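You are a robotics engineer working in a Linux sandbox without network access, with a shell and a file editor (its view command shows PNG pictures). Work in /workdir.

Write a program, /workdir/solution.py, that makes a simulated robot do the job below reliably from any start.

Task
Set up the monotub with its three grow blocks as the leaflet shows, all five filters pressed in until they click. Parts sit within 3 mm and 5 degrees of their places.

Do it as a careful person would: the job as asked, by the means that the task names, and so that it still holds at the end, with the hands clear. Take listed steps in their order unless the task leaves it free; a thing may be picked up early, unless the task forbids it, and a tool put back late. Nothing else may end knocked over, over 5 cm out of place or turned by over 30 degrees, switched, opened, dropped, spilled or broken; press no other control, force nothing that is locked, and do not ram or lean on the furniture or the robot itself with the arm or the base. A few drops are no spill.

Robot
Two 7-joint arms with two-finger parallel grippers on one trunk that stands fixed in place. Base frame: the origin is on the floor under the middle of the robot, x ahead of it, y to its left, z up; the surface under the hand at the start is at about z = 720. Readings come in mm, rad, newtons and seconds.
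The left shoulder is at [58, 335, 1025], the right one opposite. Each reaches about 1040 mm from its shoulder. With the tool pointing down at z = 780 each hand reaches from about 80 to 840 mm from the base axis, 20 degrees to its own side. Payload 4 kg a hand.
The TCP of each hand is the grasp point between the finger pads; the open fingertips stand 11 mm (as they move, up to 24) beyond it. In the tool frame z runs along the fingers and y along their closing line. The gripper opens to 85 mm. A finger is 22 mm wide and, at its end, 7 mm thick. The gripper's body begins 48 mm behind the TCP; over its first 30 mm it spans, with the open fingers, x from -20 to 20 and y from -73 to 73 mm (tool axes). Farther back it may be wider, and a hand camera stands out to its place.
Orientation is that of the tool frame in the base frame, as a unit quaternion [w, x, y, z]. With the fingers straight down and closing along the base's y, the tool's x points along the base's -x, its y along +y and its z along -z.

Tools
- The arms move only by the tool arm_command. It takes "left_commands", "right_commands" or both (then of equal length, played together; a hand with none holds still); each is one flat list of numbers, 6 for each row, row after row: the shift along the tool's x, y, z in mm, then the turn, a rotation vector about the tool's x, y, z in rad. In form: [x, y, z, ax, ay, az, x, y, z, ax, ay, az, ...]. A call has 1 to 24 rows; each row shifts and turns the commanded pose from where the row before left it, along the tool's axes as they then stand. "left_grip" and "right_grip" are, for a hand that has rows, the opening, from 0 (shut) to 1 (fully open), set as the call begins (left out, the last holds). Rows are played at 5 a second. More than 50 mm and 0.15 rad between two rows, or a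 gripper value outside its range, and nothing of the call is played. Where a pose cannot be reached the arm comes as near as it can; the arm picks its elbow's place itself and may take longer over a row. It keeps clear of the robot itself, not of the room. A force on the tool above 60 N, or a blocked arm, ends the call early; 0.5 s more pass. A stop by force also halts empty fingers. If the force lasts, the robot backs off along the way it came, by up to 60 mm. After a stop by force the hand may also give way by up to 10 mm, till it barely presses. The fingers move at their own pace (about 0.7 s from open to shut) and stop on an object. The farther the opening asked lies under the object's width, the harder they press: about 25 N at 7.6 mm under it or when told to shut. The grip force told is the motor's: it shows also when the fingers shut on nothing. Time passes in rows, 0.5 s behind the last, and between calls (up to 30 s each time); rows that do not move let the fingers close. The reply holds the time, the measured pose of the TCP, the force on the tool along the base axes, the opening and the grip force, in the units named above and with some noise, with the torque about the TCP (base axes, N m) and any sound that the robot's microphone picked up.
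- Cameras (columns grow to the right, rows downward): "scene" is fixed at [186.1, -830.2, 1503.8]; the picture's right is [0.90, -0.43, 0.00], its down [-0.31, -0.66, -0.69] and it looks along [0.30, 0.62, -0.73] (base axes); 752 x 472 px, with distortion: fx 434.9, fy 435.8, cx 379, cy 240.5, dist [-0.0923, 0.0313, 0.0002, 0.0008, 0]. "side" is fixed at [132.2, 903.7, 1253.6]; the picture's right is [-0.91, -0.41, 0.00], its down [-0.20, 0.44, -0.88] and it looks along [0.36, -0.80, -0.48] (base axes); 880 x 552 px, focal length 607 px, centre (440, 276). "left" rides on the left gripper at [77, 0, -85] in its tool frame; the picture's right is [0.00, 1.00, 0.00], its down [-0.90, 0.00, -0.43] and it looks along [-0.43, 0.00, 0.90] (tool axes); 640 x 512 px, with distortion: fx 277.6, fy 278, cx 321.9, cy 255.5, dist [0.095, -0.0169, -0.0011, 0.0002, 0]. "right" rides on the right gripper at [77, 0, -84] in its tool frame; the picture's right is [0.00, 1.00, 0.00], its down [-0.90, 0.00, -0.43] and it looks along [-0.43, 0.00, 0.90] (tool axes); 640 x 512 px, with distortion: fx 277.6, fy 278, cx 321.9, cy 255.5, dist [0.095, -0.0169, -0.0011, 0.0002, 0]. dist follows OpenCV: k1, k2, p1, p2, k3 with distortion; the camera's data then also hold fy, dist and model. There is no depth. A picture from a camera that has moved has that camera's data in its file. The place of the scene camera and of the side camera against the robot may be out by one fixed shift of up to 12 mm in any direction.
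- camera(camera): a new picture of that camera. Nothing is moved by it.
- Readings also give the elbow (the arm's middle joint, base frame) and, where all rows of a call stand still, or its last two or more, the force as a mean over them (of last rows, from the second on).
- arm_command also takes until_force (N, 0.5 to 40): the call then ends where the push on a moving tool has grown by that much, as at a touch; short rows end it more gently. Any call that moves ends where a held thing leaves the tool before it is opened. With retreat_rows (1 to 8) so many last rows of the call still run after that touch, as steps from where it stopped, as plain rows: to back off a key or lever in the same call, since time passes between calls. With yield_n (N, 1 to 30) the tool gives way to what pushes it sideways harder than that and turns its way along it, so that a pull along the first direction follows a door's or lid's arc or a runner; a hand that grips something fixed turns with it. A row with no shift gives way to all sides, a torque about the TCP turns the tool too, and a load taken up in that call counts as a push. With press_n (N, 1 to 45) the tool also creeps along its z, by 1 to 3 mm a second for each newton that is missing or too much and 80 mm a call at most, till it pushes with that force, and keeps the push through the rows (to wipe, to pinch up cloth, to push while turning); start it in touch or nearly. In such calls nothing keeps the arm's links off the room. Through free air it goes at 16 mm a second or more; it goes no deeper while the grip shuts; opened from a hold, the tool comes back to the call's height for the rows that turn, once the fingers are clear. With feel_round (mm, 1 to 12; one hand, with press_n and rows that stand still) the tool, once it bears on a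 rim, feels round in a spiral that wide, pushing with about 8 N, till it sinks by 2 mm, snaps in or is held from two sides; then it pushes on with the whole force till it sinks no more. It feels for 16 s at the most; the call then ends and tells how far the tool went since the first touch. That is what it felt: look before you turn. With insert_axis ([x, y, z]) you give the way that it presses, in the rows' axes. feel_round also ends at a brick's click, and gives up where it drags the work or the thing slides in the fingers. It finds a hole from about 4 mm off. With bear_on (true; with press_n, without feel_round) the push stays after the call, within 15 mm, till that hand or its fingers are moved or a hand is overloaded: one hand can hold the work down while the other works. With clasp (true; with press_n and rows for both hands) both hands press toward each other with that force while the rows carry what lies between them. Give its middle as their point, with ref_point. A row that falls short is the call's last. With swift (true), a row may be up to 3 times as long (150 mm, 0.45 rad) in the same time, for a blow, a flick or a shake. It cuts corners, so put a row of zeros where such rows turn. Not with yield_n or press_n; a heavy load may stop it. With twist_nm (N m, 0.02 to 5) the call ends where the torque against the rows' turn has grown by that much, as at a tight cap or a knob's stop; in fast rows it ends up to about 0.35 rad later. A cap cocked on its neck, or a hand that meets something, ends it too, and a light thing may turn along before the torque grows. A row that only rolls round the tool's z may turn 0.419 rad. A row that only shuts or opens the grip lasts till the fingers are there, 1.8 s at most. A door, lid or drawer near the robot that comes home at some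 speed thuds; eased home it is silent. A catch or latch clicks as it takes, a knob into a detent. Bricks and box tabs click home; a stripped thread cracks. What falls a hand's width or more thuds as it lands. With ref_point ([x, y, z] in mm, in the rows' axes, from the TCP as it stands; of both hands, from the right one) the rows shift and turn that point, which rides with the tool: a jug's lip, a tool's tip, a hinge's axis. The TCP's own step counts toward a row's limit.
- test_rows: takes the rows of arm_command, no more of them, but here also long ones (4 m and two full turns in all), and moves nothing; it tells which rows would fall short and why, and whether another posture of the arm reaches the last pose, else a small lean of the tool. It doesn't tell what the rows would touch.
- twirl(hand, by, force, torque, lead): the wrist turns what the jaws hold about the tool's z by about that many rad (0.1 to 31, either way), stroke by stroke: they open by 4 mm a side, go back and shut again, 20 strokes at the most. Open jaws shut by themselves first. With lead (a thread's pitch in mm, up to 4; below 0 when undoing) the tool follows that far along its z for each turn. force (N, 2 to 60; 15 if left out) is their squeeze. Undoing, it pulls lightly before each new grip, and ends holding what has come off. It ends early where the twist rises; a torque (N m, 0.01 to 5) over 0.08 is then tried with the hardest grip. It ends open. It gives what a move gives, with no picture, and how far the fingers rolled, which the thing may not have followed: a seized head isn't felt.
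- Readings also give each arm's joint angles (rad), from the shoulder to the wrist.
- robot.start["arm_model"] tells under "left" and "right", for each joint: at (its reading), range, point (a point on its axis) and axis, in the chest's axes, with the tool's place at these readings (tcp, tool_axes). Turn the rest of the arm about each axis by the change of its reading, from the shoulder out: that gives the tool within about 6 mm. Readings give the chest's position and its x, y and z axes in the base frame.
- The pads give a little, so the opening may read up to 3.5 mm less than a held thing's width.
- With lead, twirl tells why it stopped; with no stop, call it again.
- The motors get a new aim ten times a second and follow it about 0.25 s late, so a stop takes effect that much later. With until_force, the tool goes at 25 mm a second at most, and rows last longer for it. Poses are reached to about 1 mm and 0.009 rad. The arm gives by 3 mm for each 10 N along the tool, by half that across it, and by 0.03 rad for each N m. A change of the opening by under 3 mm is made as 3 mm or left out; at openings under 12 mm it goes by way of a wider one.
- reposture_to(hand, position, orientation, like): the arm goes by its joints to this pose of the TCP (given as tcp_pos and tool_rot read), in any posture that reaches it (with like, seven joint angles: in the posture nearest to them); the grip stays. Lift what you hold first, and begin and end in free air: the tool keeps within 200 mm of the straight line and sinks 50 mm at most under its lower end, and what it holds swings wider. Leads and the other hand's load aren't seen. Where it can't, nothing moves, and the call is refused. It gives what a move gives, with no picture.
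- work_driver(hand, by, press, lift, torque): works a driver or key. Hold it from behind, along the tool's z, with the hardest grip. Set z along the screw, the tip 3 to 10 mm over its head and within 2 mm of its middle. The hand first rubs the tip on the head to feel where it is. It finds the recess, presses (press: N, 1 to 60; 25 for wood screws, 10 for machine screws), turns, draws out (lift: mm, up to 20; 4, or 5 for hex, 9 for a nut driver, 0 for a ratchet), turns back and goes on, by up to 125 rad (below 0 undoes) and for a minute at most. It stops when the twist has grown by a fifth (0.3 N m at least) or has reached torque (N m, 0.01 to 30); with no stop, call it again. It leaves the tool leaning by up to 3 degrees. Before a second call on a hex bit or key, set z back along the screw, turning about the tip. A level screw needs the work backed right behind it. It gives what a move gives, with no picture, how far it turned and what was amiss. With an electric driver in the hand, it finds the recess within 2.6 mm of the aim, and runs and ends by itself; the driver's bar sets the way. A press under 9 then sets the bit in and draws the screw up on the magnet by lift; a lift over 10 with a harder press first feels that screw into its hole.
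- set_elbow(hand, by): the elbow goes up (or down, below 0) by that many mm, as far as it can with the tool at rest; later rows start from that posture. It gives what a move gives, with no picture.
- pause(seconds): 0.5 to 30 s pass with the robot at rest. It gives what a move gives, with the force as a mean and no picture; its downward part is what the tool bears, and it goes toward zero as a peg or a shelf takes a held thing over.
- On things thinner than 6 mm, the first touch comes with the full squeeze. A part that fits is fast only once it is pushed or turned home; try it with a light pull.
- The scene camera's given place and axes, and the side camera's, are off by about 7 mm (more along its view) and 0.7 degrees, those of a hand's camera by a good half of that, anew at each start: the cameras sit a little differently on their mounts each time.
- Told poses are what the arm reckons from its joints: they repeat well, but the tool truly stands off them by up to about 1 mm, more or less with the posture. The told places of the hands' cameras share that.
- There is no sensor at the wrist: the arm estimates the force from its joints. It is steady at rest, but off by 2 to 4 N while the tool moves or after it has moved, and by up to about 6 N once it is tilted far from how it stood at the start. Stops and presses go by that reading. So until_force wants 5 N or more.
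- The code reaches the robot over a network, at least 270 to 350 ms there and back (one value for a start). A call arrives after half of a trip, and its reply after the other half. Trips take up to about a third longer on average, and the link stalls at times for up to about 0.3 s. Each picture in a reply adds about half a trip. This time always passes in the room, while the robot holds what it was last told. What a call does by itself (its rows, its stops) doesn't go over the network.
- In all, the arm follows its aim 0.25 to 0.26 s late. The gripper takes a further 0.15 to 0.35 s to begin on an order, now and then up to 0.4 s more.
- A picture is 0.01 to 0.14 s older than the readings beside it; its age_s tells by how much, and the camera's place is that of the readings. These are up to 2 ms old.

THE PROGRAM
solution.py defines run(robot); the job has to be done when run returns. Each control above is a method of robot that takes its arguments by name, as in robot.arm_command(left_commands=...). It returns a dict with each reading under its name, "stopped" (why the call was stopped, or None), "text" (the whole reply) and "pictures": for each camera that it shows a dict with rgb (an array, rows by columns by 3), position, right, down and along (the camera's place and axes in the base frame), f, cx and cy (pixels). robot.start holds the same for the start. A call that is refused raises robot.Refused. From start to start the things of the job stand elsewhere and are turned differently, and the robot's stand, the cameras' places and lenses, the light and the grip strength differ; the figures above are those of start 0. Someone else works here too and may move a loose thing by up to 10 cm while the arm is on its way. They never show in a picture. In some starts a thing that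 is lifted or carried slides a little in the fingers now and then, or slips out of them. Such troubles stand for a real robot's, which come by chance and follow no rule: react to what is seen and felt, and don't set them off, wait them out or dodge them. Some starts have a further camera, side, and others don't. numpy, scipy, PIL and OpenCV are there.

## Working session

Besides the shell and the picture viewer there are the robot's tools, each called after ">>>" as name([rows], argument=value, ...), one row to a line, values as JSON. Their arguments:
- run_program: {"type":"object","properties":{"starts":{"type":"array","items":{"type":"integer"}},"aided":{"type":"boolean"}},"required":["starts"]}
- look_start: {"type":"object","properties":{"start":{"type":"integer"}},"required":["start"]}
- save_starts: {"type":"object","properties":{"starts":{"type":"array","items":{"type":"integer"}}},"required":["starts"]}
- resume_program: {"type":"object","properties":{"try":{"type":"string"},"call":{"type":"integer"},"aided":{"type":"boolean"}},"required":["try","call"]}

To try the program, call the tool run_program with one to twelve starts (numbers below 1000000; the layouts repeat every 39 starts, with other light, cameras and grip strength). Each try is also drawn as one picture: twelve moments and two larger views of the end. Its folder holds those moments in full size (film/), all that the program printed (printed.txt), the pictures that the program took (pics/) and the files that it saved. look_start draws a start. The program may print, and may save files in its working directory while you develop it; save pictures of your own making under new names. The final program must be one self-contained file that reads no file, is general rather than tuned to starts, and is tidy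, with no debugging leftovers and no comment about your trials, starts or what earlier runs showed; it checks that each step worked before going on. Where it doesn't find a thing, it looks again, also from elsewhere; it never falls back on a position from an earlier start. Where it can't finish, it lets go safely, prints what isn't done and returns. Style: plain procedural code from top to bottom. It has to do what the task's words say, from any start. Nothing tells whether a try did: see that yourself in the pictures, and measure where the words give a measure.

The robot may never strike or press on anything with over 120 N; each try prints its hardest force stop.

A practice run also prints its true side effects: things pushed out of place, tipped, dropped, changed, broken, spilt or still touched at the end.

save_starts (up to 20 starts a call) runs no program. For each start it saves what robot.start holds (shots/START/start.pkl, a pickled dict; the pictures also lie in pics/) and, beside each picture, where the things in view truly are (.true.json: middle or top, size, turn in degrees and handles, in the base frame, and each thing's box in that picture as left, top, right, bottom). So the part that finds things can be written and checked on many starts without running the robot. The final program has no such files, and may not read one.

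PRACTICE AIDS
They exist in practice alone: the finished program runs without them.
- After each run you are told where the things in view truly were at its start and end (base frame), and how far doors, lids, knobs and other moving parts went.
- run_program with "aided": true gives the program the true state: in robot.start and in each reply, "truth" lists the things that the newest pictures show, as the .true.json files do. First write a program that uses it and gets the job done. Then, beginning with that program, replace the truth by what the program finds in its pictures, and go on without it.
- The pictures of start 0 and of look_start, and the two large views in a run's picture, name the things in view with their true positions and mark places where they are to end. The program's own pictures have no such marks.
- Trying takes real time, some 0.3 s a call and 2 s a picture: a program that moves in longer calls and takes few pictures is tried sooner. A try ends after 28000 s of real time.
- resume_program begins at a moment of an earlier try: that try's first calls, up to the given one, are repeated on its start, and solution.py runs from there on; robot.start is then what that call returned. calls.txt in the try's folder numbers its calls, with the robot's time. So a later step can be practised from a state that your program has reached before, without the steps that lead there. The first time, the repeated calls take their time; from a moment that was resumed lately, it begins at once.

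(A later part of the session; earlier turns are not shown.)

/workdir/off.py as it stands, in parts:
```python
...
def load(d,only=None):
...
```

```bash
cd /workdir; cat > tmp/calls.py <<'E'
import sys,pickle,numpy as np
np.set_printoptions(precision=2,suppress=True,linewidth=220)
d,a,b=sys.argv[1],int(sys.argv[2]),int(sys.argv[3])
log=pickle.load(open('runs/'+d+'/log.pkl','rb'))
for n in range(a,b+1):
    nm,kw,r=log[n]
    for h in ('left','right'):
        if h+'_commands' in kw:
            c=np.array(kw[h+'_commands']).reshape(-1,6)
            t=r['text']
            i=t.find('short'); 
            print(n,h[0],len(c),'t',r['t'],r[h+'_tcp_pos'],np.array(r[h+'_joint angles']),r[h+'_elbow'],r[h+'_contact_force'],r[h+'_grip_width'],'|',t.split('\n')[0][:int(sys.argv[4]) if len(sys.argv)>4 else 150])
E
python3 tmp/calls.py 017_start15 318 352 250; python3 - <<'E'
import pickle
log=pickle.load(open('/workdir/runs/017_start15/log.pkl','rb'))
print(log[326][2]['text'])
print([ (j['range']) for j in log[0][2]['arm_model']['right']['joints']] if 'joints' in log[0][2]['arm_model']['right'] else log[0][2]['arm_model']['right'])
E
```

```text
318 r 7 t 649.0 [406.5, -489.9, 800.6] [ 2.2  -0.65  2.5   2.07  0.65  0.63 -1.99] [221.0, -523.8, 1362.1] [1.2, 2.2, -0.7] 29.6 | t: 649.0
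320 r 24 t 655.2 [419.6, -92.6, 940.1] [ 3.   -0.58  2.12  1.74  0.53  1.13 -2.03] [284.9, -346.1, 1380.1] [1.2, -0.9, 2.3] 29.6 | t: 655.2
321 r 7 t 656.8 [423.6, -29.2, 941.1] [ 3.06 -1.    1.59  1.61  0.99  1.52 -2.36] [410.7, -347.1, 1257.0] [1.3, 1.1, 0.2] 29.6 | t: 656.8
323 r 8 t 658.6 [423.6, -28.6, 940.4] [ 3.06 -1.    1.59  1.61  0.99  1.52 -2.36] [411.1, -345.7, 1257.0] [1.4, 0.1, -0.5] 29.6 | t: 658.6
324 r 22 t 659.9 [423.8, -27.7, 939.2] [ 3.06 -1.    1.59  1.62  1.    1.51 -2.36] [411.0, -348.0, 1256.1] [1.9, 0.2, 0.2] 29.6 | t: 659.9
325 r 22 t 661.3 [424.9, -25.0, 937.3] [ 3.06 -0.97  1.64  1.61  0.96  1.46 -2.33] [402.9, -346.1, 1268.1] [0.7, 1.7, 0.4] 29.6 | t: 661.3
326 r 20 t 662.5 [426.8, -24.5, 936.4] [ 3.06 -1.06  1.52  1.62  1.06  1.55 -2.4 ] [425.1, -349.1, 1233.8] [1.6, 0.9, -0.4] 29.6 | t: 662.5
327 r 20 t 663.8 [428.1, -22.0, 936.1] [ 3.06 -1.04  1.56  1.61  1.04  1.53 -2.37] [420.0, -346.9, 1242.1] [-0.2, 0.2, -0.5] 29.6 | t: 663.8
328 r 23 t 665.2 [427.4, -19.9, 931.6] [ 3.06 -1.03  1.58  1.62  1.03  1.49 -2.35] [417.0, -347.0, 1247.1] [2.2, 1.9, 0.6] 29.6 | t: 665.2
329 r 6 t 666.3 [428.6, -18.9, 931.6] [ 3.06 -1.03  1.59  1.61  1.03  1.49 -2.35] [417.1, -345.9, 1247.1] [1.8, 2.7, 0.9] 29.6 | t: 666.3
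330 r 5 t 667.5 [429.8, -18.1, 944.3] [ 3.06 -1.01  1.58  1.59  1.01  1.51 -2.34] [413.0, -347.0, 1252.8] [1.1, 0.8, 0.6] 29.6 | t: 667.5
332 r 7 t 669.2 [429.7, -18.1, 943.8] [ 3.06 -1.01  1.58  1.59  1.01  1.51 -2.34] [414.1, -346.9, 1253.0] [0.4, 0.4, 0.3] 29.6 | t: 669.2
333 r 20 t 670.6 [431.4, -16.4, 941.0] [ 3.06 -0.96  1.65  1.6   0.96  1.44 -2.3 ] [402.0, -345.8, 1270.2] [0.3, 0.5, 0.5] 29.6 | t: 670.6
334 r 19 t 672.1 [431.8, -14.5, 939.2] [ 3.06 -0.98  1.63  1.6   0.98  1.45 -2.31] [406.8, -347.0, 1262.9] [-0.3, 0.3, 0.9] 29.6 | t: 672.1
335 r 18 t 673.3 [431.6, -13.2, 937.0] [ 3.06 -0.99  1.63  1.6   0.99  1.44 -2.31] [407.0, -346.0, 1262.1] [1.5, -0.4, 1.0] 29.6 | t: 673.3
336 r 17 t 675.1 [433.9, -11.6, 934.2] [ 3.06 -0.98  1.65  1.61  0.98  1.42 -2.3 ] [406.0, -346.0, 1263.9] [1.2, 1.1, 0.4] 29.6 | t: 675.1
337 r 21 t 676.6 [434.5, -10.3, 931.9] [ 3.06 -0.99  1.65  1.61  0.99  1.41 -2.3 ] [407.0, -345.1, 1262.0] [1.0, 0.4, 1.1] 29.6 | t: 676.6
338 r 5 t 677.8 [434.5, -10.3, 931.9] [ 3.06 -0.99  1.65  1.61  0.99  1.41 -2.3 ] [407.0, -345.1, 1262.0] [1.0, 0.3, 1.1] 29.6 | t: 677.8
339 r 5 t 679.0 [435.5, -9.5, 944.6] [ 3.06 -0.97  1.64  1.58  0.97  1.44 -2.28] [404.0, -344.0, 1268.0] [1.2, 0.1, -0.2] 29.6 | t: 679.0
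341 r 7 t 680.8 [436.1, -8.7, 944.1] [ 3.06 -0.97  1.64  1.58  0.97  1.43 -2.28] [404.0, -345.0, 1267.2] [1.6, -0.2, 0.1] 29.6 | t: 680.8
342 r 18 t 682.7 [437.6, -7.3, 940.1] [ 3.06 -0.99  1.63  1.59  0.99  1.43 -2.3 ] [407.9, -344.9, 1260.9] [2.4, 1.6, -0.8] 29.6 | t: 682.7
343 r 17 t 684.9 [441.6, -5.4, 937.7] [ 3.06 -1.06  1.54  1.58  1.07  1.5  -2.34] [423.9, -346.9, 1235.0] [1.8, 1.3, -0.2] 29.6 | t: 684.9
344 r 16 t 688.9 [451.7, -0.4, 933.1] [ 3.06 -0.99  1.66  1.58  1.    1.38 -2.29] [409.0, -346.9, 1259.0] [-0.3, -0.4, -0.7] 29.6 | t: 688.9
345 r 16 t 690.2 [452.1, 0.4, 932.0] [ 3.06 -1.    1.66  1.58  1.    1.38 -2.29] [410.0, -346.0, 1259.1] [0.9, -0.6, -0.1] 29.6 | t: 690.2
346 r 20 t 691.6 [452.1, 0.5, 930.1] [ 3.06 -1.    1.66  1.58  1.01  1.38 -2.3 ] [410.0, -346.1, 1257.9] [0.7, 0.8, 1.4] 29.6 | t: 691.6
347 r 5 t 692.6 [452.1, 0.4, 929.1] [ 3.06 -1.    1.66  1.58  1.01  1.38 -2.3 ] [411.1, -345.9, 1257.2] [0.9, 1.6, 1.3] 29.6 | t: 692.6
348 r 24 t 694.6 [451.5, 0.7, 944.1] [ 3.06 -0.95  1.69  1.56  0.95  1.36 -2.2 ] [398.9, -344.8, 1274.2] [1.4, 0.8, -0.1] 29.6 | t: 694.6
349 r 9 t 696.7 [470.2, -4.8, 887.0] [ 3.06 -1.14  1.63  1.58  1.15  1.42 -1.87] [438.9, -347.1, 1206.9] [-3.8, -4.7, 29.1] 29.6 | t: 696.7
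351 r 24 t 699.0 [470.5, -4.1, 886.0] [ 3.06 -1.14  1.62  1.58  1.15  1.41 -1.84] [440.0, -348.8, 1205.0] [-1.9, -5.6, 30.3] 29.6 | t: 699.0
352 r 24 t 700.8 [471.1, -3.8, 884.7] [ 3.06 -1.15  1.62  1.58  1.15  1.42 -1.8 ] [441.0, -348.1, 1203.0] [-0.7, 1.0, 2.4] 29.6 | t: 700.8
t: 662.5
left_tcp_pos: [379.5, 500.0, 1019.9]
left_tool_rot: [-0.001, 1.0, 0.0, -0.001]
left_contact_force: [-0.4, 0.2, -0.3]
left_torque: [-0.01, -0.12, -0.11]
left_grip_width: 85.1
left_grip_force: 0.1
left_joint angles: [-0.459, 0.162, 0.037, 1.768, -0.003, 1.213, 0.497]
left_elbow: [119.1, 365.1, 1440.1]
right_tcp_pos: [426.8, -24.5, 936.4]
right_tool_rot: [-0.015, 0.911, -0.412, -0.008]
right_contact_force: [1.6, 0.9, -0.4]
right_torque: [-0.1, 0.06, -0.13]
right_grip_width: 29.6
right_grip_force: 29.1
right_joint angles: [3.058, -1.065, 1.524, 1.618, 1.059, 1.555, -2.4]
right_elbow: [425.1, -349.1, 1233.8]
right hand out of reach, approached as far as the arm can: row 2 (row 2: joint 1 at its end (1 is at the shoulder); short by 5.0 mm and 0.017 rad)
right joints allow a turn about the tool's z of: [0.698, -5.411]
chest position: [-0.0, 0.1, 1024.7]
chest axes: [[1.0, 0.0, 0.0], [0.0, 1.0, 0.0], [0.0, 0.0, 1.0]]
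{'at': [2.1403, -0.70965, 1.37986, 1.66801, 0.69534, 1.61827, 2.363], 'range': [[-3.05433, 3.05433], [-2.19911, 2.19911], [-3.05433, 3.05433], [0.03491, 2.53073], [-3.05433, 3.05433], [-2.04204, 2.04204], [-3.05433, 3.05433]], 'point': [[60.0, -330.0, -128.4], [64.5, -327.1, 0.0], [143.8, -439.1, 159.6], [214.1, -551.2, 323.3], [358.9, -401.8, 337.6], [434.1, -327.4, 342.9], [434.3, -327.1, 175.4]], 'axis': [[0.0, 0.0, 1.0], [-0.8422, -0.5392, 0.0], [-0.3513, 0.5487, -0.7586], [-0.5614, 0.525, 0.6397], [-0.7116, -0.7009, -0.0494], [-0.7017, 0.7125, -0.0002], [-0.0015, -0.0012, 1.0]], 'slides': [False, False, False, False, False, False, False], 'tcp': [434.5, -326.9, 33.4], 'tool_axes': [[-1.0, 0.0009, -0.0015], [0.0009, 1.0, 0.0012], [0.0015, 0.0012, -1.0]]}
```

```bash
cd /workdir; python3 - <<'E'
import pickle,glob,numpy as np,re
np.set_printoptions(precision=2,suppress=True,linewidth=220)
for s in range(39):
    r=pickle.load(open(f'shots/{s}/start.pkl','rb'))
    print(s,np.array(r['left_joint angles']),np.array(r['right_joint angles']))
for d in sorted(glob.glob('runs/01[67]*')):
    log=pickle.load(open(d+'/log.pkl','rb'))
    c={}
    for n,(nm,kw,r) in enumerate(log):
        for l in r.get('text','').split('\n'):
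            if 'out of reach' in l or 'short' in l:
                k=l[:5]+re.sub(r'row \d+|short by.*','',l.split('can:')[-1])[:60]
                c.setdefault(k,[]).append(n)
    print(d,{k:(len(v),v[:4]) for k,v in c.items()})
E
```

```text
0 [-0.41  0.4  -0.88  1.45  0.31  1.44  2.68] [-0.14  0.55 -0.82  1.31  0.39  1.45  2.49]
1 [ 0.05  0.49 -0.47  1.38  0.22  1.33  2.62] [-0.66  0.69 -1.16  1.46  0.63  1.4   2.62]
2 [ 0.65  0.55  1.3   1.6  -0.53  1.41 -2.44] [-0.01  0.56 -0.7   1.28  0.35  1.42  2.49]
3 [ 0.06  0.33 -0.6   1.35  0.18  1.51  2.5 ] [-0.47  0.52 -1.09  1.49  0.46  1.41  2.51]
4 [ 0.2   0.36 -0.46  1.4   0.16  1.42  2.48] [-0.77  0.59 -1.46  1.52  0.59  1.55  2.45]
5 [ 0.19  0.65 -0.58  1.15  0.35  1.43  2.41] [ 0.65  0.64  1.31  1.59 -0.62  1.4  -2.42]
6 [-0.94  0.57 -1.59  1.54  0.58  1.6   2.51] [ 0.63  0.3  -0.13  1.57  0.04  1.27  2.37]
7 [ 0.15  0.61 -0.54  1.26  0.3   1.35  2.47] [ 0.59  0.47  1.29  1.44 -0.45  1.56 -2.48]
8 [-0.24  0.18 -0.68  1.57  0.12  1.43  2.69] [ 0.27  0.38 -0.41  1.32  0.15  1.47  2.47]
9 [ 0.08  0.31 -0.53  1.41  0.15  1.46  2.53] [-0.83  0.66 -1.55  1.6   0.66  1.53  2.4 ]
10 [-0.94  0.44 -1.42  1.5   0.43  1.57  2.68] [ 0.58  0.28 -0.2   1.46  0.06  1.41  2.35]
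11 [ 0.22  0.34 -0.43  1.34  0.14  1.49  2.5 ] [-0.6   0.53 -1.01  1.59  0.46  1.28  2.66]
12 [-0.39  0.53 -0.83  1.48  0.4   1.3   2.67] [-0.16  0.3  -0.79  1.47  0.22  1.45  2.51]
13 [ 0.11  0.32 -0.51  1.39  0.15  1.48  2.52] [-0.54  0.58 -1.21  1.5   0.54  1.44  2.44]
14 [-0.64  0.49 -1.17  1.56  0.45  1.4   2.57] [ 0.01  0.34 -0.63  1.51  0.2   1.36  2.48]
15 [ 0.23  0.35 -0.44  1.31  0.15  1.51  2.49] [ 2.14 -0.71  1.38  1.67  0.69  1.62  2.36]
16 [-0.14  0.52 -0.75  1.37  0.36  1.38  2.52] [-0.12  0.58 -0.78  1.41  0.41  1.32  2.46]
17 [ 0.34  0.4  -0.35  1.3   0.14  1.47  2.46] [ 0.7   0.36  1.12  1.48 -0.32  1.5  -2.73]
18 [ 0.27  0.44 -0.46  1.41  0.19  1.34  2.41] [ 2.08 -0.66  1.35  1.6   0.64  1.69  2.44]
19 [-0.07  0.49 -0.66  1.32  0.29  1.42  2.57] [-0.58  0.59 -1.23  1.58  0.57  1.38  2.43]
20 [-0.84  0.57 -1.52  1.49  0.57  1.62  2.5 ] [ 0.74  0.28 -0.01  1.4   0.    1.46  2.39]
21 [ 0.23  0.33 -0.39  1.33  0.12  1.51  2.53] [-0.67  0.61 -1.4   1.51  0.6   1.52  2.42]
22 [ 0.38  0.41 -0.32  1.27  0.13  1.48  2.46] [ 0.75  0.34  1.35  1.56 -0.34  1.5  -2.53]
23 [ 0.15  0.35 -0.52  1.37  0.17  1.46  2.49] [-0.61  0.35 -1.29  1.56  0.34  1.49  2.45]
24 [-0.05  0.35 -0.38  1.45  0.13  1.36  2.8 ] [-0.18  0.29 -0.81  1.43  0.21  1.51  2.52]
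25 [ 0.12  0.36 -0.53  1.46  0.18  1.36  2.47] [-0.66  0.56 -1.16  1.48  0.51  1.44  2.63]
26 [ 0.41  0.45  0.71  1.55 -0.3   1.25 -2.79] [ 0.24  0.35 -0.42  1.31  0.14  1.51  2.49]
27 [-0.14  0.58 -0.81  1.42  0.42  1.32  2.46] [-0.68  0.54 -1.35  1.45  0.53  1.57  2.5 ]
28 [ 2.46 -0.79  1.46  1.51  0.79  1.69  2.22] [-0.61  0.35 -1.29  1.55  0.34  1.49  2.45]
29 [-0.15  0.31 -0.42  1.52  0.13  1.33  2.85] [ 0.2   0.62 -0.5   1.22  0.29  1.37  2.47]
30 [-0.16  0.49 -0.71  1.45  0.32  1.32  2.57] [-0.51  0.39 -1.25  1.53  0.37  1.49  2.4 ]
31 [-0.13  0.49 -0.71  1.37  0.32  1.39  2.57] [-0.45  0.55 -1.02  1.58  0.48  1.29  2.5 ]
32 [-0.26  0.51 -0.87  1.4   0.39  1.41  2.53] [-0.09  0.33 -0.74  1.48  0.22  1.42  2.48]
33 [ 0.07  0.3  -0.53  1.41  0.15  1.48  2.55] [-0.21  0.49 -0.8   1.38  0.35  1.42  2.56]
34 [-0.35  0.53 -0.93  1.55  0.44  1.28  2.51] [-0.17  0.51 -0.8   1.33  0.36  1.44  2.54]
35 [-0.39  0.69 -1.22  1.48  0.65  1.42  2.3 ] [-0.18  0.29 -0.8   1.47  0.21  1.46  2.53]
36 [-0.09  0.54 -0.71  1.38  0.35  1.35  2.52] [-0.67  0.56 -1.18  1.48  0.52  1.45  2.62]
37 [ 0.4   0.49 -0.35  1.41  0.17  1.28  2.39] [ 0.56  0.26  1.    1.66 -0.22  1.35 -2.67]
38 [ 0.13  0.35 -0.55  1.39  0.18  1.45  2.48] [-0.68  0.49 -1.54  1.56  0.49  1.56  2.29]
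runs/016_start0 {}
runs/016_start4 {}
runs/016_start7 {'left   (: the arm would meet the other arm; ': (2, [760, 761])}
runs/017_start14 {}
runs/017_start15 {'right  (: joint 1 at its end (1 is at the shoulder); ': (129, [321, 323, 324, 325])}
runs/017_start16 {}
runs/017_start17 {}
runs/017_start18 {'right  (: joint 1 at its end (1 is at the shoulder); ': (70, [67, 69, 71, 72])}
runs/017_start19 {}
runs/017_start20 {}
runs/017_start21 {'right  (: joint 7 at its end (1 is at the shoulder); ': (13, [434, 436, 437, 439]), 'right  (: joint 6, 7 at its end (1 is at the shoulder); ': (85, [449, 451, 452, 453])}
runs/017_start22 {}
runs/017_start23 {}
runs/017_start24 {'left   (: joint 6 at its end (1 is at the shoulder); ': (3, [169, 170, 171])}
runs/017_start25 {}
```

```bash
cd /workdir; grep -n "" runs/017_start18/log.txt | grep -v tumble | cut -c1-200 | awk '/SETBACK/{f=1} {b[NR]=$0} f&&!p{for(i=NR-8;i<NR;i++)print b[i];p=1} f' | grep -v "locate\|search\|speckles\|sightings" | head -30
```

```text
44:65 t156 trim left 0.15 0.86 273
45:65 t156 SITS grow block (0.5 -0.5 0.5 | -0.7 -0.9 -0.1) 0.93 66
46:65 t156 LEVEL grow block (-0.2 -0.3 0.0 | -0.0 -0.0 0.1) 0.93 66
47:65 t156 take grow block right [-118.   20.   -0.] 18.7 70
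51:73 t173 SETBACK something is in the way at the grow block
84:97 t240 EXAMINED grow block (746.2 42.0 720.0 | 0.0 0.0 -28.0) 0.86
85:97 t240 take grow block right [-118.   20.    0.] 18.6 70
89:104 t253 SETBACK something is in the way at the grow block
122:128 t323 EXAMINED grow block (746.5 41.9 720.0 | 0.0 0.0 -28.1) 0.9
123:128 t323 take grow block right [-118.   20.    0.] 18.6 70
127:135 t336 SETBACK something is in the way at the grow block
161:159 t403 EXAMINED grow block (746.5 42.0 720.0 | 0.0 0.0 -28.1) 0.82
162:159 t403 take grow block right [-118.   20.    0.] 18.6 70
167:166 t416 SETBACK something is in the way at the grow block
200:190 t483 EXAMINED grow block (746.3 42.0 720.0 | 0.0 0.0 -28.2) 0.84
201:190 t483 take grow block right [-118.   20.    0.] 18.6 70
207:197 t498 SETBACK something is in the way at the grow block
241:221 t565 EXAMINED grow block (746.5 42.1 720.0 | 0.0 0.0 -28.1) 0.81
242:221 t565 take grow block right [-118.   20.    0.] 18.6 70
246:228 t578 SETBACK something is in the way at the grow block
280:252 t644 EXAMINED grow block (746.7 42.0 720.0 | 0.0 0.0 -28.2) 0.85
281:252 t644 take grow block right [-118.   20.    0.] 18.6 70
287:259 t658 SETBACK something is in the way at the grow block
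320:283 t724 EXAMINED grow block (746.5 42.0 720.0 | 0.0 0.0 -28.2) 0.83
321:283 t724 take grow block right [-118.   20.    0.] 18.6 70
324:288 t734 stopped stopped in row 3 (right hand): the force on the tool changed by as much as was asked; the  {'right': ('(814.0 -59.7 878.9 | -179.8 -29.4 59.9)', array([-1.4,  1.5,  1.6]))}
326:289 t734 SETBACK something is in the way at the grow block
359:313 t802 EXAMINED grow block (746.4 42.1 720.0 | 0.0 0.0 -28.1) 0.86
360:313 t802 take grow block right [-118.   20.    0.] 18.6 70
364:320 t814 SETBACK something is in the way at the grow block
```

```bash
cd /workdir; python3 tmp/calls.py 017_start21 420 440 0; grep -v "tumble\|speckles" runs/017_start21/log.txt | cut -c1-170 | awk '$1>=395 && $1<=452'; python3 tmp/calls.py 017_start24 165 173 0;  python3 tmp/calls.py 016_start7 756 763 0
```

```text
420 r 4 t 883.6 [431.3, -93.5, 885.4] [ 0.8   0.56 -0.37  2.2  -1.69 -0.98  0.54] [218.1, -176.1, 1382.9] [-0.8, -0.5, 1.0] 29.7 | 
421 r 3 t 885.4 [431.3, -93.5, 885.4] [ 0.8   0.56 -0.37  2.2  -1.69 -0.98  0.54] [218.1, -176.1, 1382.9] [-0.8, -0.8, 0.8] 46.5 | 
422 r 6 t 887.4 [431.7, -93.5, 925.4] [ 0.77  0.45 -0.4   2.17 -1.8  -0.99  0.71] [195.0, -206.9, 1404.0] [-1.6, -1.8, 0.4] 46.5 | 
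423 r 2 t 889.3 [431.6, -93.4, 950.3] [ 0.75  0.39 -0.41  2.14 -1.87 -1.    0.81] [180.0, -226.0, 1414.1] [-1.2, -1.8, 1.2] 85.0 | 
425 r 12 t 894.0 [752.6, -215.6, 863.6] [-0.12  1.31 -1.39  0.68 -1.86 -1.57  2.88] [460.8, -389.2, 1138.0] [-1.0, -1.5, 1.1] 85.0 | 
427 r 5 t 896.4 [751.6, -217.6, 799.5] [-0.15  1.39 -1.35  0.78 -1.83 -1.47  2.81] [466.0, -402.8, 1108.0] [-2.0, -0.7, 1.4] 68.2 | 
429 r 11 t 900.0 [751.6, -216.7, 753.7] [-0.16  1.45 -1.32  0.8  -1.8  -1.4   2.77] [470.0, -406.1, 1082.9] [-2.1, 0.7, 1.8] 68.2 | 
431 r 3 t 902.7 [751.8, -216.5, 754.2] [-0.16  1.45 -1.32  0.8  -1.8  -1.4   2.77] [470.0, -406.1, 1084.0] [-2.1, 0.8, 2.0] 49.3 | 
432 r 7 t 904.9 [751.6, -216.1, 793.8] [-0.15  1.39 -1.34  0.78 -1.83 -1.46  2.78] [467.1, -401.9, 1106.0] [-1.0, -2.1, -1.3] 49.3 | 
434 r 19 t 908.9 [689.4, -175.6, 932.9] [-0.12  1.39 -1.97  0.88 -1.46 -1.91  3.05] [468.0, -390.9, 1108.1] [-1.1, 0.0, -0.1] 49.3 | 
436 r 20 t 910.9 [687.5, -175.2, 932.7] [-0.12  1.39 -1.97  0.89 -1.46 -1.91  3.06] [467.9, -393.0, 1106.8] [-1.3, -0.2, 0.9] 49.3 | 
437 r 24 t 912.2 [684.7, -175.4, 930.9] [-0.12  1.39 -1.97  0.91 -1.47 -1.91  3.06] [467.9, -395.0, 1106.1] [-0.8, 0.6, 0.2] 49.3 | 
438 r 24 t 917.9 [664.9, -167.3, 912.8] [-0.15  1.44 -1.99  1.03 -1.48 -1.91  3.06] [469.2, -408.8, 1084.9] [-0.9, -0.9, 1.1] 49.3 | 
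439 r 15 t 919.7 [662.5, -165.4, 909.7] [-0.14  1.48 -2.07  1.04 -1.42 -1.95  3.06] [472.0, -404.0, 1069.1] [-0.9, 0.1, 0.9] 49.3 | 
440 r 24 t 920.9 [659.7, -165.8, 908.8] [-0.18  1.41 -1.9   1.05 -1.58 -1.84  3.06] [465.0, -418.9, 1099.0] [-0.7, 0.5, 0.0] 49.3 | 
396 t832 locate mist nozzle (-0.1 -0.3 0.0 | -0.0 0.0 -0.0) 0.6 41
396 t832 search mist nozzle None
399 t836 locate mist nozzle (0.1 0.4 0.0 | -0.0 -0.0 0.0) 0.86 53
403 t845 locate mist nozzle (1.1 1.1 0.0 | 0.0 0.0 -0.0) 0.32 10
403 t845 search mist nozzle None
406 t850 locate mist nozzle (-1.1 2.8 0.0 | -0.0 -0.0 0.0) 0.59 43
406 t850 search mist nozzle ('(524.7 -333.3 720.0 | -0.0 -0.0 -0.1)', (0.58), (0.88), 54)
409 t859 width 29.7
411 t861 in hand mist nozzle (-1.3 -0.1 2.3 | -0.2 -0.5 -0.1) 0.55 78
412 t861 HEARD thud
413 t866 locate lid (0.8 -4.7 -0.0 | -0.0 -0.0 -0.8) 0.25 146
413 t866 search lid ('(518.5 -169.4 840.0 | 0.0 0.0 -74.7)', (0.88), (1.17), 155)
413 t866 trim right 0.15 0.89 155
413 t866 in hand mist nozzle (6.6 0.0 -0.1 | -0.0 -14.9 -0.0) 0.91 81
415 t875 locate lid (-0.3 -0.2 -0.0 | -0.0 0.0 -0.0) 0.93 281
415 t875 trim right -0.22 0.93 281
415 t875 in hand mist nozzle (0.0 -0.0 0.2 | -0.0 -0.1 -0.1) 0.88 81
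415 t875 put mist nozzle [-195.   46.   -0.] 14.9
420 t884 lowered (-0.6 0.3 -0.2 | 0.5 0.1 -0.2) [-0.8 -0.5  1. ]
424 t889 locate lid (0.2 0.5 0.0 | -0.0 -0.0 -0.1) 0.91 303
424 t889 trim right 0.14 0.92 302
424 t889 SITS mist nozzle (0.2 -0.2 0.8 | -0.2 0.2 0.2) 0.95 81
424 t889 LEVEL mist nozzle (0.4 0.0 0.0 | -0.0 0.0 -0.1) 0.95 81
424 t889 take humidity gauge right [-164.    5.   -0.] 9.8 68
426 t894 locate humidity gauge (-0.1 -0.0 -0.0 | 0.0 -0.0 -1.0) 0.95 84
428 t896 locate humidity gauge (-0.4 -0.4 -0.0 | 0.0 -0.0 -1.0) 0.93 84
430 t900 locate humidity gauge (-0.1 0.0 0.0 | 0.0 -0.0 -0.5) 0.9 86
431 t903 width 49.3
433 t905 in hand humidity gauge (0.0 -0.0 -0.4 | 0.1 0.6 0.0) 0.81 87
435 t909 locate lid (-0.0 -0.6 0.0 | -0.0 0.0 -0.0) 0.75 184
435 t909 trim right 0.19 0.74 193
435 t909 in hand humidity gauge (-0.0 0.0 0.1 | 0.0 0.0 -0.0) 0.81 87
435 t909 put humidity gauge [-75.   4.   0.] 0.0
447 t944 stopped stopped in row 14 (right hand): the force on the tool changed by as much as was asked; the {'right': ('(593.5 -153.4 887.9 | -177.8 -4.9 59.5)', array([-
447 t944 lowered (89.8 35.5 8.2 | -2.3 0.5 -45.6) [-0.8 -1.1  1.9]
450 t946 locate lid (-0.1 -0.2 0.0 | -0.0 -0.0 0.1) 0.87 251
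450 t946 trim right 0.11 0.87 252
450 t946 in hand humidity gauge (0.1 -0.3 -0.5 | -1.0 0.0 -0.1) 0.84 87
450 t946 put humidity gauge [-75.   4.  -1.] 0.0
165 l 3 t 421.2 [551.5, 339.2, 773.7] [-0.53  1.38 -0.5   0.85 -0.18  1.69  0.81] [413.0, 544.0, 1106.0] [2.9, 2.6, 0.1] 69.6 | 
166 l 6 t 423.3 [567.8, 367.7, 796.2] [-0.53  1.41 -0.49  0.69 -0.18  1.84  0.79] [415.1, 543.9, 1096.1] [2.4, 1.6, 0.8] 69.6 | 
167 l 3 t 425.4 [567.8, 367.8, 796.1] [-0.53  1.41 -0.49  0.69 -0.18  1.84  0.79] [415.1, 543.9, 1096.1] [2.5, 1.5, 0.8] 85.2 | 
168 l 5 t 427.2 [586.4, 400.3, 820.5] [-0.5   1.48 -0.48  0.4  -0.18  2.05  0.76] [423.8, 536.8, 1066.0] [2.8, 1.7, 0.7] 85.2 | 
169 l 6 t 428.8 [586.9, 401.6, 857.1] [-0.56  1.46 -0.87  0.43  0.11  2.05  0.62] [409.1, 560.0, 1075.9] [2.4, 3.1, -0.1] 85.2 | 
170 l 15 t 429.9 [587.7, 402.2, 878.4] [-0.55  1.4  -0.68  0.45 -0.07  2.05  0.65] [409.0, 552.1, 1102.2] [3.0, 2.2, 0.0] 85.2 | 
171 l 14 t 431.3 [586.9, 401.7, 893.7] [-0.58  1.39 -0.85  0.47  0.07  2.05  0.59] [402.0, 562.1, 1103.9] [3.6, 1.9, 0.5] 85.2 | 
172 l 13 t 434.8 [540.2, 440.0, 1078.5] [-0.66  0.45 -0.69  1.28  0.28  1.42 -0.  ] [197.9, 445.1, 1404.9] [0.9, 1.2, 0.3] 85.2 | 
172 r 13 t 434.8 [540.5, -439.9, 1079.6] [ 0.23  0.42  0.75  1.31 -0.33  1.44  0.5 ] [234.1, -296.8, 1406.0] [-0.7, -0.3, 0.2] 85.2 | 
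756 r 7 t 1716.0 [578.9, -446.7, 803.1] [ 0.32  1.    1.03  1.54 -0.92  1.15  0.94] [400.9, -226.1, 1248.0] [-1.4, 0.7, -3.4] 13.9 | 
758 r 22 t 1721.9 [488.9, -97.1, 919.7] [ 1.14  0.75  1.12  1.59 -0.7   1.25  0.57] [191.1, -70.1, 1329.1] [-0.6, 0.5, -3.0] 13.9 | 
760 l 24 t 1732.9 [322.8, 80.2, 952.3] [1.45 0.26 0.4  2.02 0.42 0.94 1.3 ] [79.1, 221.7, 1431.0] [-1.1, 0.9, -3.3] 84.8 | 
761 l 6 t 1736.4 [318.5, 24.1, 961.4] [2.14 0.45 1.24 2.02 0.03 0.75 1.97] [-34.0, 165.2, 1399.9] [-0.8, 1.1, -1.9] 84.8 | 
763 r 3 t 1738.6 [488.9, -97.6, 899.3] [ 1.1   0.75  1.06  1.61 -0.7   1.2   0.57] [200.1, -73.1, 1328.0] [-1.0, -0.4, -1.6] 13.9 | 
```

```bash
cd /workdir; python3 - <<'E'
import pickle,numpy as np
log=pickle.load(open('runs/017_start21/log.pkl','rb'))
last={}
for n,(nm,kw,r) in enumerate(log[:440]):
    for t in r.get('truth') or []:
        if t['name']=='monotub':
            k=(round(t['centre'][0]),round(t['centre'][1]),round(t['yaw']),round(t['tilt']))
            if k!=last.get('t'): print(n,'tub',k)
            last['t']=k
        if t['name']=='grow block' and 762<t['centre'][2]<775 and last.get('b')!=round(t['centre'][2]) and t['tilt']>0.5: print(n,'block',t['centre'],t['yaw'],t['tilt']); last['b']=round(t['centre'][2])
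E
grep "take\|SETBACK\|stopped\|SITS\|pressed\|entered" runs/017_start21/log.txt | cut -c1-170 | awk '$1<=400'
```

```text
0 tub (550, -150, -90, 0)
31 tub (547, -149, -89, 0)
32 tub (546, -150, -90, 0)
33 tub (545, -150, -90, 0)
35 tub (544, -150, -90, 0)
82 block [544.0, -71.0, 769.0] -90.0 11
83 block [544.0, -71.0, 767.0] -89.0 11
106 block [544.0, -228.0, 768.0] -89.0 11
107 block [545.0, -228.0, 769.0] -90.0 11
108 block [545.0, -228.0, 767.0] -90.0 11
168 tub (545, -150, -90, 0)
176 tub (545, -151, -90, 0)
220 tub (545, -150, -90, 0)
264 tub (546, -150, -90, 0)
276 tub (546, -151, -90, 0)
293 tub (517, -152, -76, 0)
308 tub (517, -153, -76, 0)
309 tub (517, -155, -76, 0)
324 tub (517, -154, -76, 0)
360 tub (518, -154, -75, 0)
410 tub (518, -153, -75, 1)
410 block [520.0, -159.0, 765.0] -75.0 1
410 block [541.0, -239.0, 767.0] -75.0 1
410 block [497.0, -63.0, 769.0] -75.0 73
411 block [520.0, -159.0, 765.0] -75.0 1
411 block [541.0, -239.0, 767.0] -75.0 1
411 block [497.0, -63.0, 769.0] -75.0 73
412 tub (516, -168, -75, 0)
412 block [492.0, -69.0, 767.0] -75.0 72
11 t20 take drain grid left [209.  24.  16.] 31.3 30
38 t108 SITS drain grid (0.3 -3.8 -0.8 | 0.0 -0.4 -0.0) 0.78 303
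38 t108 take drain grid right [-180.    9.    0.] 0.5 30
63 t164 SITS drain grid (-0.0 -0.4 -0.6 | 0.1 -0.2 0.0) 0.92 328
63 t164 take grow block left [176.   5.   0.] 14.6 70
89 t218 SITS grow block (0.8 -1.6 1.9 | -0.8 -1.3 -0.5) 0.94 66
89 t218 take grow block left [171.  10.  -0.] 24.8 70
114 t269 SITS grow block (1.8 -0.1 0.4 | 0.3 -1.5 0.3) 0.94 66
114 t269 take grow block left [248.  10.   0.] 20.5 70
137 t315 SITS grow block (0.2 -1.1 2.6 | -0.6 -0.1 -0.1) 0.93 54
137 t315 take vent filter right [-113.   -0.   -0.] 4.9 52
158 t365 entered (1.6 0.2 -0.1 | 0.0 -0.0 0.1) [-1.2 -3.1  1.3]
168 t378 pressed 10 snap [array([ -0.9, -16.9,   2.6]), array([-4.7, 18.6,  3.8])]
183 t404 SITS vent filter (0.1 -0.1 0.8 | 0.0 -0.6 0.1) 0.87 41
183 t404 take vent filter left [107.   0.  -0.] 5.5 52
209 t464 entered (1.7 -0.3 -0.4 | 0.2 0.3 -0.1) [-0.6  2.2 -0.4]
220 t478 pressed 11 snap [array([-3.8, 17.4,  4. ]), array([ -1.1, -16.7,   3.8])]
236 t502 SITS vent filter (0.2 -0.4 0.7 | -0.5 -0.4 -0.3) 0.83 42
236 t502 take vent filter right [-291.   -5.    0.] 3.9 52
257 t553 entered (1.6 0.2 -0.5 | 0.1 0.3 0.1) [-1.9 -1.3 -0.5]
267 t566 pressed 10 snap [array([ -2.4, -18.3,   1. ]), array([-2.7, 19.7,  0.8])]
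282 t591 SITS vent filter (0.4 -0.3 -0.1 | -0.1 -0.0 -0.0) 0.95 70
282 t591 take vent filter left [274. -15.   0.] 7.4 52
308 t650 stopped stopped in row 13 (left hand): the force on the tool changed by as much as was asked; the  {'left': ('(428.2 14.8 828.6 | 179.6 15.5 104.8)', array([0.5,
308 t650 entered (7.3 -0.2 0.0 | -0.1 -0.2 0.3) [0.5 2.8 0.1]
309 t653 stopped stopped in row 4 (left hand): it sank and bears again, or is held from two sides; the comm {'left': ('(430.0 6.7 828.7 | 179.9 14.8 104.2)', array([-0.2,
317 t663 pressed 8 snap [array([-4.8, 16.3,  4.5]), array([  3.5, -13.1,   1.6])]
330 t684 SITS vent filter (0.9 0.1 0.4 | -0.1 -0.8 -0.2) 0.95 70
330 t684 take lid right [-181.    5.   -0.] 14.4 40
354 t734 SITS lid (-0.6 0.9 0.3 | -0.0 -0.0 0.0) 0.95 357
354 t734 take mist nozzle right [-75.  25.   0.] 14.6 50
369 t767 SETBACK the mist nozzle is not as it was
391 t817 take mist nozzle right [-83.  30.   0.] 14.5 50
```

```bash
cd /workdir; python3 tmp/calls.py 017_start21 276 296 0; python3 tmp/calls.py 017_start21 354 420 0 | cut -c1-170;  grep -v "tumble\|speckles" runs/017_start21/log.txt | cut -c1-200 | awk '($1>=282 && $1<=300) || ($1>=354 && $1<=396)'
```

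```text
276 r 5 t 578.4 [499.5, -363.3, 856.6] [-0.31  0.56 -0.25  1.8   0.07  0.8  -1.52] [270.1, -403.0, 1382.1] [-1.0, 1.1, -0.3] 49.7 | 
277 l 3 t 580.3 [501.4, -7.7, 857.2] [ 0.81  0.76  0.29  1.37 -0.23  1.04 -0.47] [265.0, 121.0, 1327.0] [0.0, 1.6, 0.3] 20.6 | 
278 l 5 t 582.2 [501.6, -6.8, 903.3] [ 0.81  0.71  0.3   1.32 -0.21  1.15 -0.49] [252.8, 134.2, 1343.0] [-0.2, 1.6, 0.6] 20.6 | 
279 l 2 t 583.5 [501.4, -8.2, 901.4] [ 0.82  0.71  0.3   1.32 -0.21  1.15 -0.49] [252.9, 131.9, 1342.1] [0.1, 2.3, 0.9] 20.6 | 
280 l 20 t 589.2 [379.2, 500.1, 1019.1] [-0.07  0.17  0.5   1.78 -0.08  1.21  0.59] [131.9, 341.0, 1439.0] [0.7, 1.1, 0.7] 84.7 | 
281 r 2 t 590.9 [499.3, -363.4, 881.8] [-0.31  0.52 -0.25  1.77  0.05  0.87 -1.51] [254.7, -399.1, 1391.0] [0.3, -2.0, -0.6] 85.0 | 
283 r 15 t 596.2 [379.1, -499.8, 1019.5] [-1.05  0.21 -0.67  1.76  0.14  1.21  0.34] [97.0, -408.0, 1437.3] [0.1, -1.1, 1.1] 85.0 | 
284 l 20 t 601.0 [588.6, 46.5, 867.6] [ 0.68  0.81  0.57  1.38 -0.76  1.07 -1.54] [303.1, 143.0, 1313.1] [0.1, 1.5, 0.1] 84.7 | 
286 l 5 t 603.6 [587.1, 45.9, 799.8] [ 0.66  0.91  0.53  1.41 -0.83  0.97 -1.45] [328.1, 130.9, 1282.0] [0.5, 2.9, 0.5] 52.1 | 
288 l 11 t 607.3 [586.7, 46.1, 754.8] [ 0.64  0.97  0.49  1.43 -0.87  0.89 -1.4 ] [345.0, 127.1, 1259.0] [0.0, 1.5, 1.5] 52.1 | 
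290 l 3 t 609.9 [586.8, 46.0, 755.3] [ 0.64  0.97  0.49  1.45 -0.88  0.88 -1.39] [342.9, 128.0, 1261.1] [-0.4, 1.6, 0.8] 36.8 | 
291 l 7 t 612.2 [586.8, 46.7, 794.9] [ 0.65  0.91  0.52  1.43 -0.83  0.94 -1.44] [328.0, 133.1, 1282.1] [-0.9, 1.8, -0.1] 36.8 | 
293 l 13 t 616.4 [501.6, 37.2, 936.2] [ 0.82  0.58  0.61  1.56 -0.67  1.1  -1.55] [225.0, 163.9, 1375.2] [0.9, 1.9, 0.1] 36.8 | 
295 l 5 t 619.8 [501.6, 36.6, 978.9] [ 0.83  0.54  0.63  1.49 -0.62  1.2  -1.62] [212.0, 174.1, 1385.0] [0.0, 1.3, 0.3] 36.8 | 
296 l 4 t 621.4 [502.2, 37.1, 1080.6] [ 0.81  0.47  0.65  1.25 -0.55  1.46 -1.76] [197.8, 193.0, 1397.8] [0.8, 2.0, 1.8] 36.8 | 
355 l 21 t 741.2 [380.3, 499.9, 1021.6] [-0.05  0.17  0.53  1.77 -0.09  1.23  0.6 ] [133.1, 340.0, 1439.0] [0.8, 1.1, 0.1] 85.0 | 
356 r 17 t 745.5 [527.5, -342.5, 872.1] [-0.83  1.02 -1.13  1.5   0.49  1.2   1.56] [293.2, -598.8, 1249.1] [-2.0, -1.2, 0.8] 85.0 | 
358 r 5 t 748.1 [526.7, -343.0, 808.0] [-0.82  1.12 -1.08  1.55  0.58  1.08  1.55] [310.0, -611.3, 1214.0] [-4.0, -0.3, 1.0] 50.4 | 
360 r 4 t 750.4 [527.7, -343.3, 853.3] [-0.83  1.05 -1.12  1.52  0.52  1.16  1.55] [296.9, -604.1, 1239.0] [-2.8, -0.8, 1.2] 50.4 | 
361 r 7 t 752.7 [526.1, -342.8, 1080.0] [-0.81  0.8  -1.27  1.13  0.32  1.67  1.54] [258.0, -550.8, 1323.0] [-2.1, -1.7, 0.8] 50.4 | 
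363 r 7 t 755.6 [526.8, -343.3, 853.4] [-0.84  1.05 -1.13  1.52  0.52  1.17  1.55] [297.1, -605.0, 1237.9] [-0.8, -0.2, 1.5] 50.4 | 
364 r 11 t 758.7 [527.5, -343.3, 807.9] [-0.82  1.11 -1.07  1.55  0.57  1.08  1.56] [309.9, -610.0, 1215.0] [-1.2, -0.4, 1.0] 50.4 | 
365 r 11 t 761.8 [528.0, -340.7, 762.4] [-0.8   1.18 -1.02  1.56  0.62  1.    1.57] [324.9, -613.1, 1189.1] [-0.4, -0.5, 1.7] 50.4 | 
367 r 4 t 764.1 [527.2, -340.7, 807.4] [-0.81  1.11 -1.06  1.55  0.56  1.08  1.57] [311.1, -607.9, 1216.9] [-1.2, 0.8, -0.4] 50.4 | 
368 r 8 t 766.6 [528.1, -340.5, 1080.8] [-0.8   0.8  -1.28  1.12  0.33  1.68  1.54] [261.9, -549.9, 1321.8] [-0.5, -1.9, -0.2] 50.4 | 
370 r 3 t 769.4 [528.3, -340.5, 1080.3] [-0.79  0.8  -1.27  1.12  0.33  1.68  1.54] [262.0, -549.7, 1321.1] [-0.8, -1.6, 0.0] 66.5 | 
371 r 4 t 771.1 [528.6, -340.1, 1125.4] [-0.75  0.77 -1.27  0.98  0.3   1.8   1.53] [264.9, -534.0, 1331.0] [-1.2, 1.0, 0.5] 66.5 | 
372 r 2 t 772.4 [528.6, -340.1, 1125.1] [-0.75  0.77 -1.27  0.98  0.3   1.8   1.53] [265.1, -534.0, 1329.7] [-1.2, 1.1, 0.4] 66.5 | 
373 r 20 t 777.6 [378.5, -500.5, 1020.8] [-1.14  0.24 -0.8   1.75  0.18  1.23  0.29] [93.1, -419.0, 1435.2] [-1.5, -0.8, -0.9] 85.0 | 
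374 l 3 t 779.1 [420.8, 540.2, 1028.3] [-0.14  0.24  0.54  1.67 -0.19  1.2   0.73] [162.9, 351.0, 1432.0] [-0.6, 1.5, 0.6] 85.0 | 
374 r 3 t 779.1 [421.2, -540.4, 1027.8] [-1.14  0.32 -0.77  1.64  0.2   1.2   0.34] [107.0, -450.1, 1425.0] [-1.9, 0.2, 0.4] 85.0 | 
377 l 9 t 783.0 [625.4, 329.0, 1008.7] [ 0.31  0.33  0.41  1.75 -0.29  0.58  0.25] [193.9, 293.1, 1421.9] [1.2, 1.8, 1.3] 85.0 | 
377 r 9 t 783.0 [626.7, -330.3, 1007.8] [-0.47  0.4  -0.65  1.72  0.49  0.62 -0.42] [201.1, -407.9, 1414.1] [-0.9, -0.1, 1.3] 85.0 | 
380 l 14 t 787.7 [490.0, 194.2, 1033.5] [ 0.01  0.32 -0.07  1.58 -0.35  1.23  1.61] [193.1, 334.0, 1424.0] [1.0, 2.8, 0.8] 85.0 | 
380 r 14 t 787.7 [380.4, -501.3, 1020.3] [-1.1   0.23 -0.75  1.75  0.17  1.22  0.31] [96.1, -416.9, 1434.9] [-1.7, -0.5, 0.3] 85.0 | 
382 l 15 t 792.1 [379.6, 500.2, 1020.8] [-0.21  0.16  0.34  1.78 -0.06  1.21  0.56] [126.1, 349.9, 1439.9] [0.1, 1.0, 0.7] 85.0 | 
382 r 15 t 792.1 [489.4, -193.1, 1033.1] [-0.65  0.58 -1.18  1.55  0.23  1.2   1.09] [234.2, -472.9, 1380.0] [-1.6, -1.6, 0.5] 85.0 | 
384 r 10 t 801.1 [543.2, -342.3, 912.4] [-0.47  0.66 -0.73  1.57  0.48  1.1   0.67] [282.0, -451.1, 1361.1] [-1.0, 0.6, 0.9] 85.0 | 
386 r 19 t 806.5 [444.9, -263.4, 915.7] [ 0.84  0.24  0.4   2.26  0.78  0.49 -1.66] [133.0, -257.0, 1433.1] [-0.1, -0.7, 1.3] 85.0 | 
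388 r 11 t 811.4 [444.2, -404.5, 887.5] [-1.36  0.59 -1.12  2.27  0.44  0.26  0.52] [98.9, -556.1, 1377.9] [-0.6, -0.9, 0.7] 85.0 | 
390 r 19 t 816.6 [544.3, -325.6, 910.4] [-0.19  0.57 -0.32  1.57  0.2   1.04 -1.22] [280.1, -379.0, 1380.0] [-1.9, -1.1, 0.9] 85.0 | 
392 r 24 t 827.7 [527.6, -345.0, 915.0] [-0.97  1.01 -1.28  1.56  0.49  1.16  1.3 ] [251.0, -627.0, 1254.1] [-1.4, -0.5, 0.6] 85.0 | 
393 r 3 t 829.1 [526.2, -345.3, 872.8] [-0.94  1.11 -1.25  1.54  0.54  1.17  1.41] [273.0, -637.1, 1218.0] [-1.6, -1.3, 0.0] 85.0 | 
395 r 5 t 831.6 [526.2, -346.0, 807.4] [-0.92  1.21 -1.19  1.58  0.63  1.06  1.42] [287.9, -648.1, 1179.9] [-1.6, -1.8, 2.4] 50.4 | 
397 r 5 t 834.2 [526.1, -345.9, 852.3] [-0.94  1.14 -1.23  1.56  0.57  1.14  1.41] [277.0, -641.0, 1207.1] [-1.6, 0.8, 0.8] 50.4 | 
398 r 7 t 836.5 [526.2, -344.7, 1080.4] [-0.91  0.87 -1.42  1.19  0.35  1.61  1.37] [246.1, -587.0, 1301.2] [-0.4, -1.4, 0.1] 50.4 | 
400 r 7 t 839.3 [525.4, -346.7, 852.1] [-0.94  1.13 -1.23  1.56  0.56  1.13  1.42] [277.0, -641.0, 1208.0] [-1.4, 0.4, 2.0] 50.4 | 
401 r 10 t 842.2 [526.3, -346.6, 807.7] [-0.93  1.2  -1.19  1.58  0.63  1.06  1.42] [288.0, -648.1, 1181.0] [-0.4, -0.6, 2.7] 50.4 | 
402 r 11 t 845.3 [526.4, -344.8, 762.8] [-0.9   1.27 -1.13  1.58  0.67  1.    1.43] [301.0, -650.0, 1155.2] [-1.7, -0.9, 2.3] 50.4 | 
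404 r 5 t 847.9 [526.5, -344.8, 807.7] [-0.92  1.2  -1.18  1.58  0.61  1.07  1.42] [290.1, -645.0, 1183.1] [-0.6, -0.1, -0.4] 50.4 | 
405 r 8 t 850.4 [525.2, -343.6, 1079.8] [-0.9   0.87 -1.42  1.19  0.35  1.61  1.36] [248.0, -585.7, 1301.2] [-2.6, 0.8, 1.9] 50.4 | 
407 r 8 t 853.6 [527.2, -345.1, 807.5] [-0.92  1.21 -1.19  1.57  0.62  1.07  1.42] [290.0, -646.0, 1180.0] [-2.8, 0.1, 1.9] 50.4 | 
408 r 10 t 856.5 [527.7, -345.5, 763.2] [-0.9   1.27 -1.13  1.58  0.67  1.    1.43] [301.0, -649.8, 1155.0] [-1.6, -0.7, 0.9] 50.4 | 
409 r 3 t 858.6 [527.7, -345.6, 763.5] [-0.9   1.27 -1.13  1.58  0.67  1.    1.43] [301.1, -649.0, 1154.9] [-1.8, -0.9, 1.6] 29.7 | 
410 r 7 t 860.9 [527.4, -344.0, 800.4] [-0.91  1.21 -1.17  1.58  0.62  1.05  1.42] [292.9, -644.0, 1180.1] [-2.1, 1.5, -8.6] 29.7 | 
412 r 19 t 866.5 [450.2, -94.3, 936.6] [-0.58  0.78 -1.27  1.87  0.39  0.73  0.84] [299.9, -498.9, 1326.9] [-1.6, 1.1, 2.1] 29.7 | 
414 r 18 t 874.6 [431.0, -93.8, 927.6] [ 0.76  0.45 -0.41  2.17 -1.8  -0.99  0.7 ] [193.1, -210.0, 1406.1] [-1.7, -0.5, -0.1] 29.7 | 
416 r 4 t 876.9 [430.1, -93.3, 907.5] [ 0.78  0.5  -0.39  2.19 -1.75 -0.98  0.62] [204.9, -194.0, 1396.1] [-1.5, -1.6, 1.0] 29.7 | 
417 r 2 t 878.1 [431.4, -93.4, 907.8] [ 0.78  0.49 -0.39  2.2  -1.74 -0.98  0.62] [205.0, -195.9, 1395.9] [-2.2, -2.2, 1.2] 29.7 | 
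418 r 8 t 880.6 [430.6, -92.9, 888.4] [ 0.79  0.54 -0.38  2.2  -1.7  -0.97  0.56] [216.0, -181.0, 1386.0] [-1.3, 1.3, 0.6] 29.7 | 
419 r 2 t 881.9 [430.4, -93.7, 888.2] [ 0.79  0.55 -0.38  2.22 -1.68 -0.97  0.54] [215.9, -180.1, 1385.8] [-1.8, 0.5, 0.1] 29.7 | 
420 r 4 t 883.6 [431.3, -93.5, 885.4] [ 0.8   0.56 -0.37  2.2  -1.69 -0.98  0.54] [218.1, -176.1, 1382.9] [-0.8, -0.5, 1.0] 29.7 | 
282 t591 locate tub (-0.4 -1.1 -0.0 | -0.0 -0.0 -0.1) 0.8 87
282 t591 SITS vent filter (0.4 -0.3 -0.1 | -0.1 -0.0 -0.0) 0.95 70
282 t591 take vent filter left [274. -15.   0.] 7.4 52
285 t601 locate vent filter (-0.4 -0.1 0.0 | -0.0 -0.0 -0.8) 0.78 85
287 t604 locate vent filter (0.5 0.3 0.0 | 0.0 -0.0 0.2) 0.88 80
289 t607 locate vent filter (0.2 -0.0 0.0 | 0.0 -0.0 -0.1) 0.94 70
290 t610 width 36.8
292 t612 in hand vent filter (0.5 0.0 0.4 | 0.2 0.7 0.1) 0.79 70
293 t612 HEARD thud
294 t616 locate tub (-0.9 -0.4 -0.0 | -0.0 -0.0 0.4) 0.24 306
294 t616 search tub None
297 t621 locate tub (1.7 -0.4 -0.0 | -0.0 -0.0 0.6) 0.22 255
297 t621 search tub ('(517.3 -150.9 720.0 | -0.0 0.0 104.4)', (0.81), (1.05), 246)
297 t621 in hand vent filter (-0.1 0.0 0.1 | 0.1 0.1 0.2) 0.72 70
299 t626 locate tub (-0.3 0.4 -0.0 | 0.0 -0.0 -0.0) 0.73 307
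299 t626 trim left -0.41 0.72 308
299 t626 in hand vent filter (0.1 0.0 -0.3 | -0.0 -0.1 0.0) 0.72 70
299 t626 put vent filter [285. -16.   0.] 3.8
354 t734 SITS lid (-0.6 0.9 0.3 | -0.0 -0.0 0.0) 0.95 357
354 t734 LEVEL lid (-0.6 0.9 0.0 | -0.0 -0.0 0.0) 0.94 357
354 t734 take mist nozzle right [-75.  25.   0.] 14.6 50
357 t746 locate mist nozzle (0.1 -0.4 0.0 | -0.0 -0.0 -0.0) 0.64 29
357 t746 search mist nozzle None
359 t748 locate mist nozzle (4.9 1.7 -0.0 | -0.0 -0.0 -0.0) 0.47 13
359 t748 search mist nozzle None
362 t753 locate mist nozzle (-4.3 1.3 0.0 | -0.0 0.0 0.0) 0.7 40
366 t762 locate mist nozzle (0.4 1.0 -0.0 | 0.0 -0.0 -0.0) 0.03 3
366 t762 search mist nozzle None
369 t767 locate mist nozzle (-1.3 -0.0 0.0 | -0.0 -0.0 0.0) 0.6 36
369 t767 search mist nozzle None
369 t767 SETBACK the mist nozzle is not as it was
383 t792 locate lid (-0.1 1.1 -0.0 | -0.0 -0.0 0.3) 0.87 533
383 t792 locate humidity gauge (0.1 -0.3 0.0 | -0.0 0.0 0.8) 0.96 182
383 t792 locate fan (0.2 -0.2 0.0 | 0.0 0.0 0.3) 0.78 121
383 t792 locate fan filter (0.2 -0.2 -0.0 | -0.0 -0.0 0.0) 0.97 177
383 t792 sightings [(0.52, array([ 524., -334.,  742.])), (0.2, array([ 522., -350.,  775.])), (0.13, array([ 518., -370.,  808.])), (0.12, array([ 534., -330.,  775.])), (0.1, array([ 618., -460.,  8
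391 t817 EXAMINED mist nozzle (525.2 -334.4 720.0 | 0.0 0.0 7.0) 0.88
391 t817 take mist nozzle right [-83.  30.   0.] 14.5 50
394 t829 locate mist nozzle (-0.3 0.6 0.0 | -0.0 -0.0 0.0) 0.83 48
396 t832 locate mist nozzle (-0.1 -0.3 0.0 | -0.0 0.0 -0.0) 0.6 41
396 t832 search mist nozzle None
```

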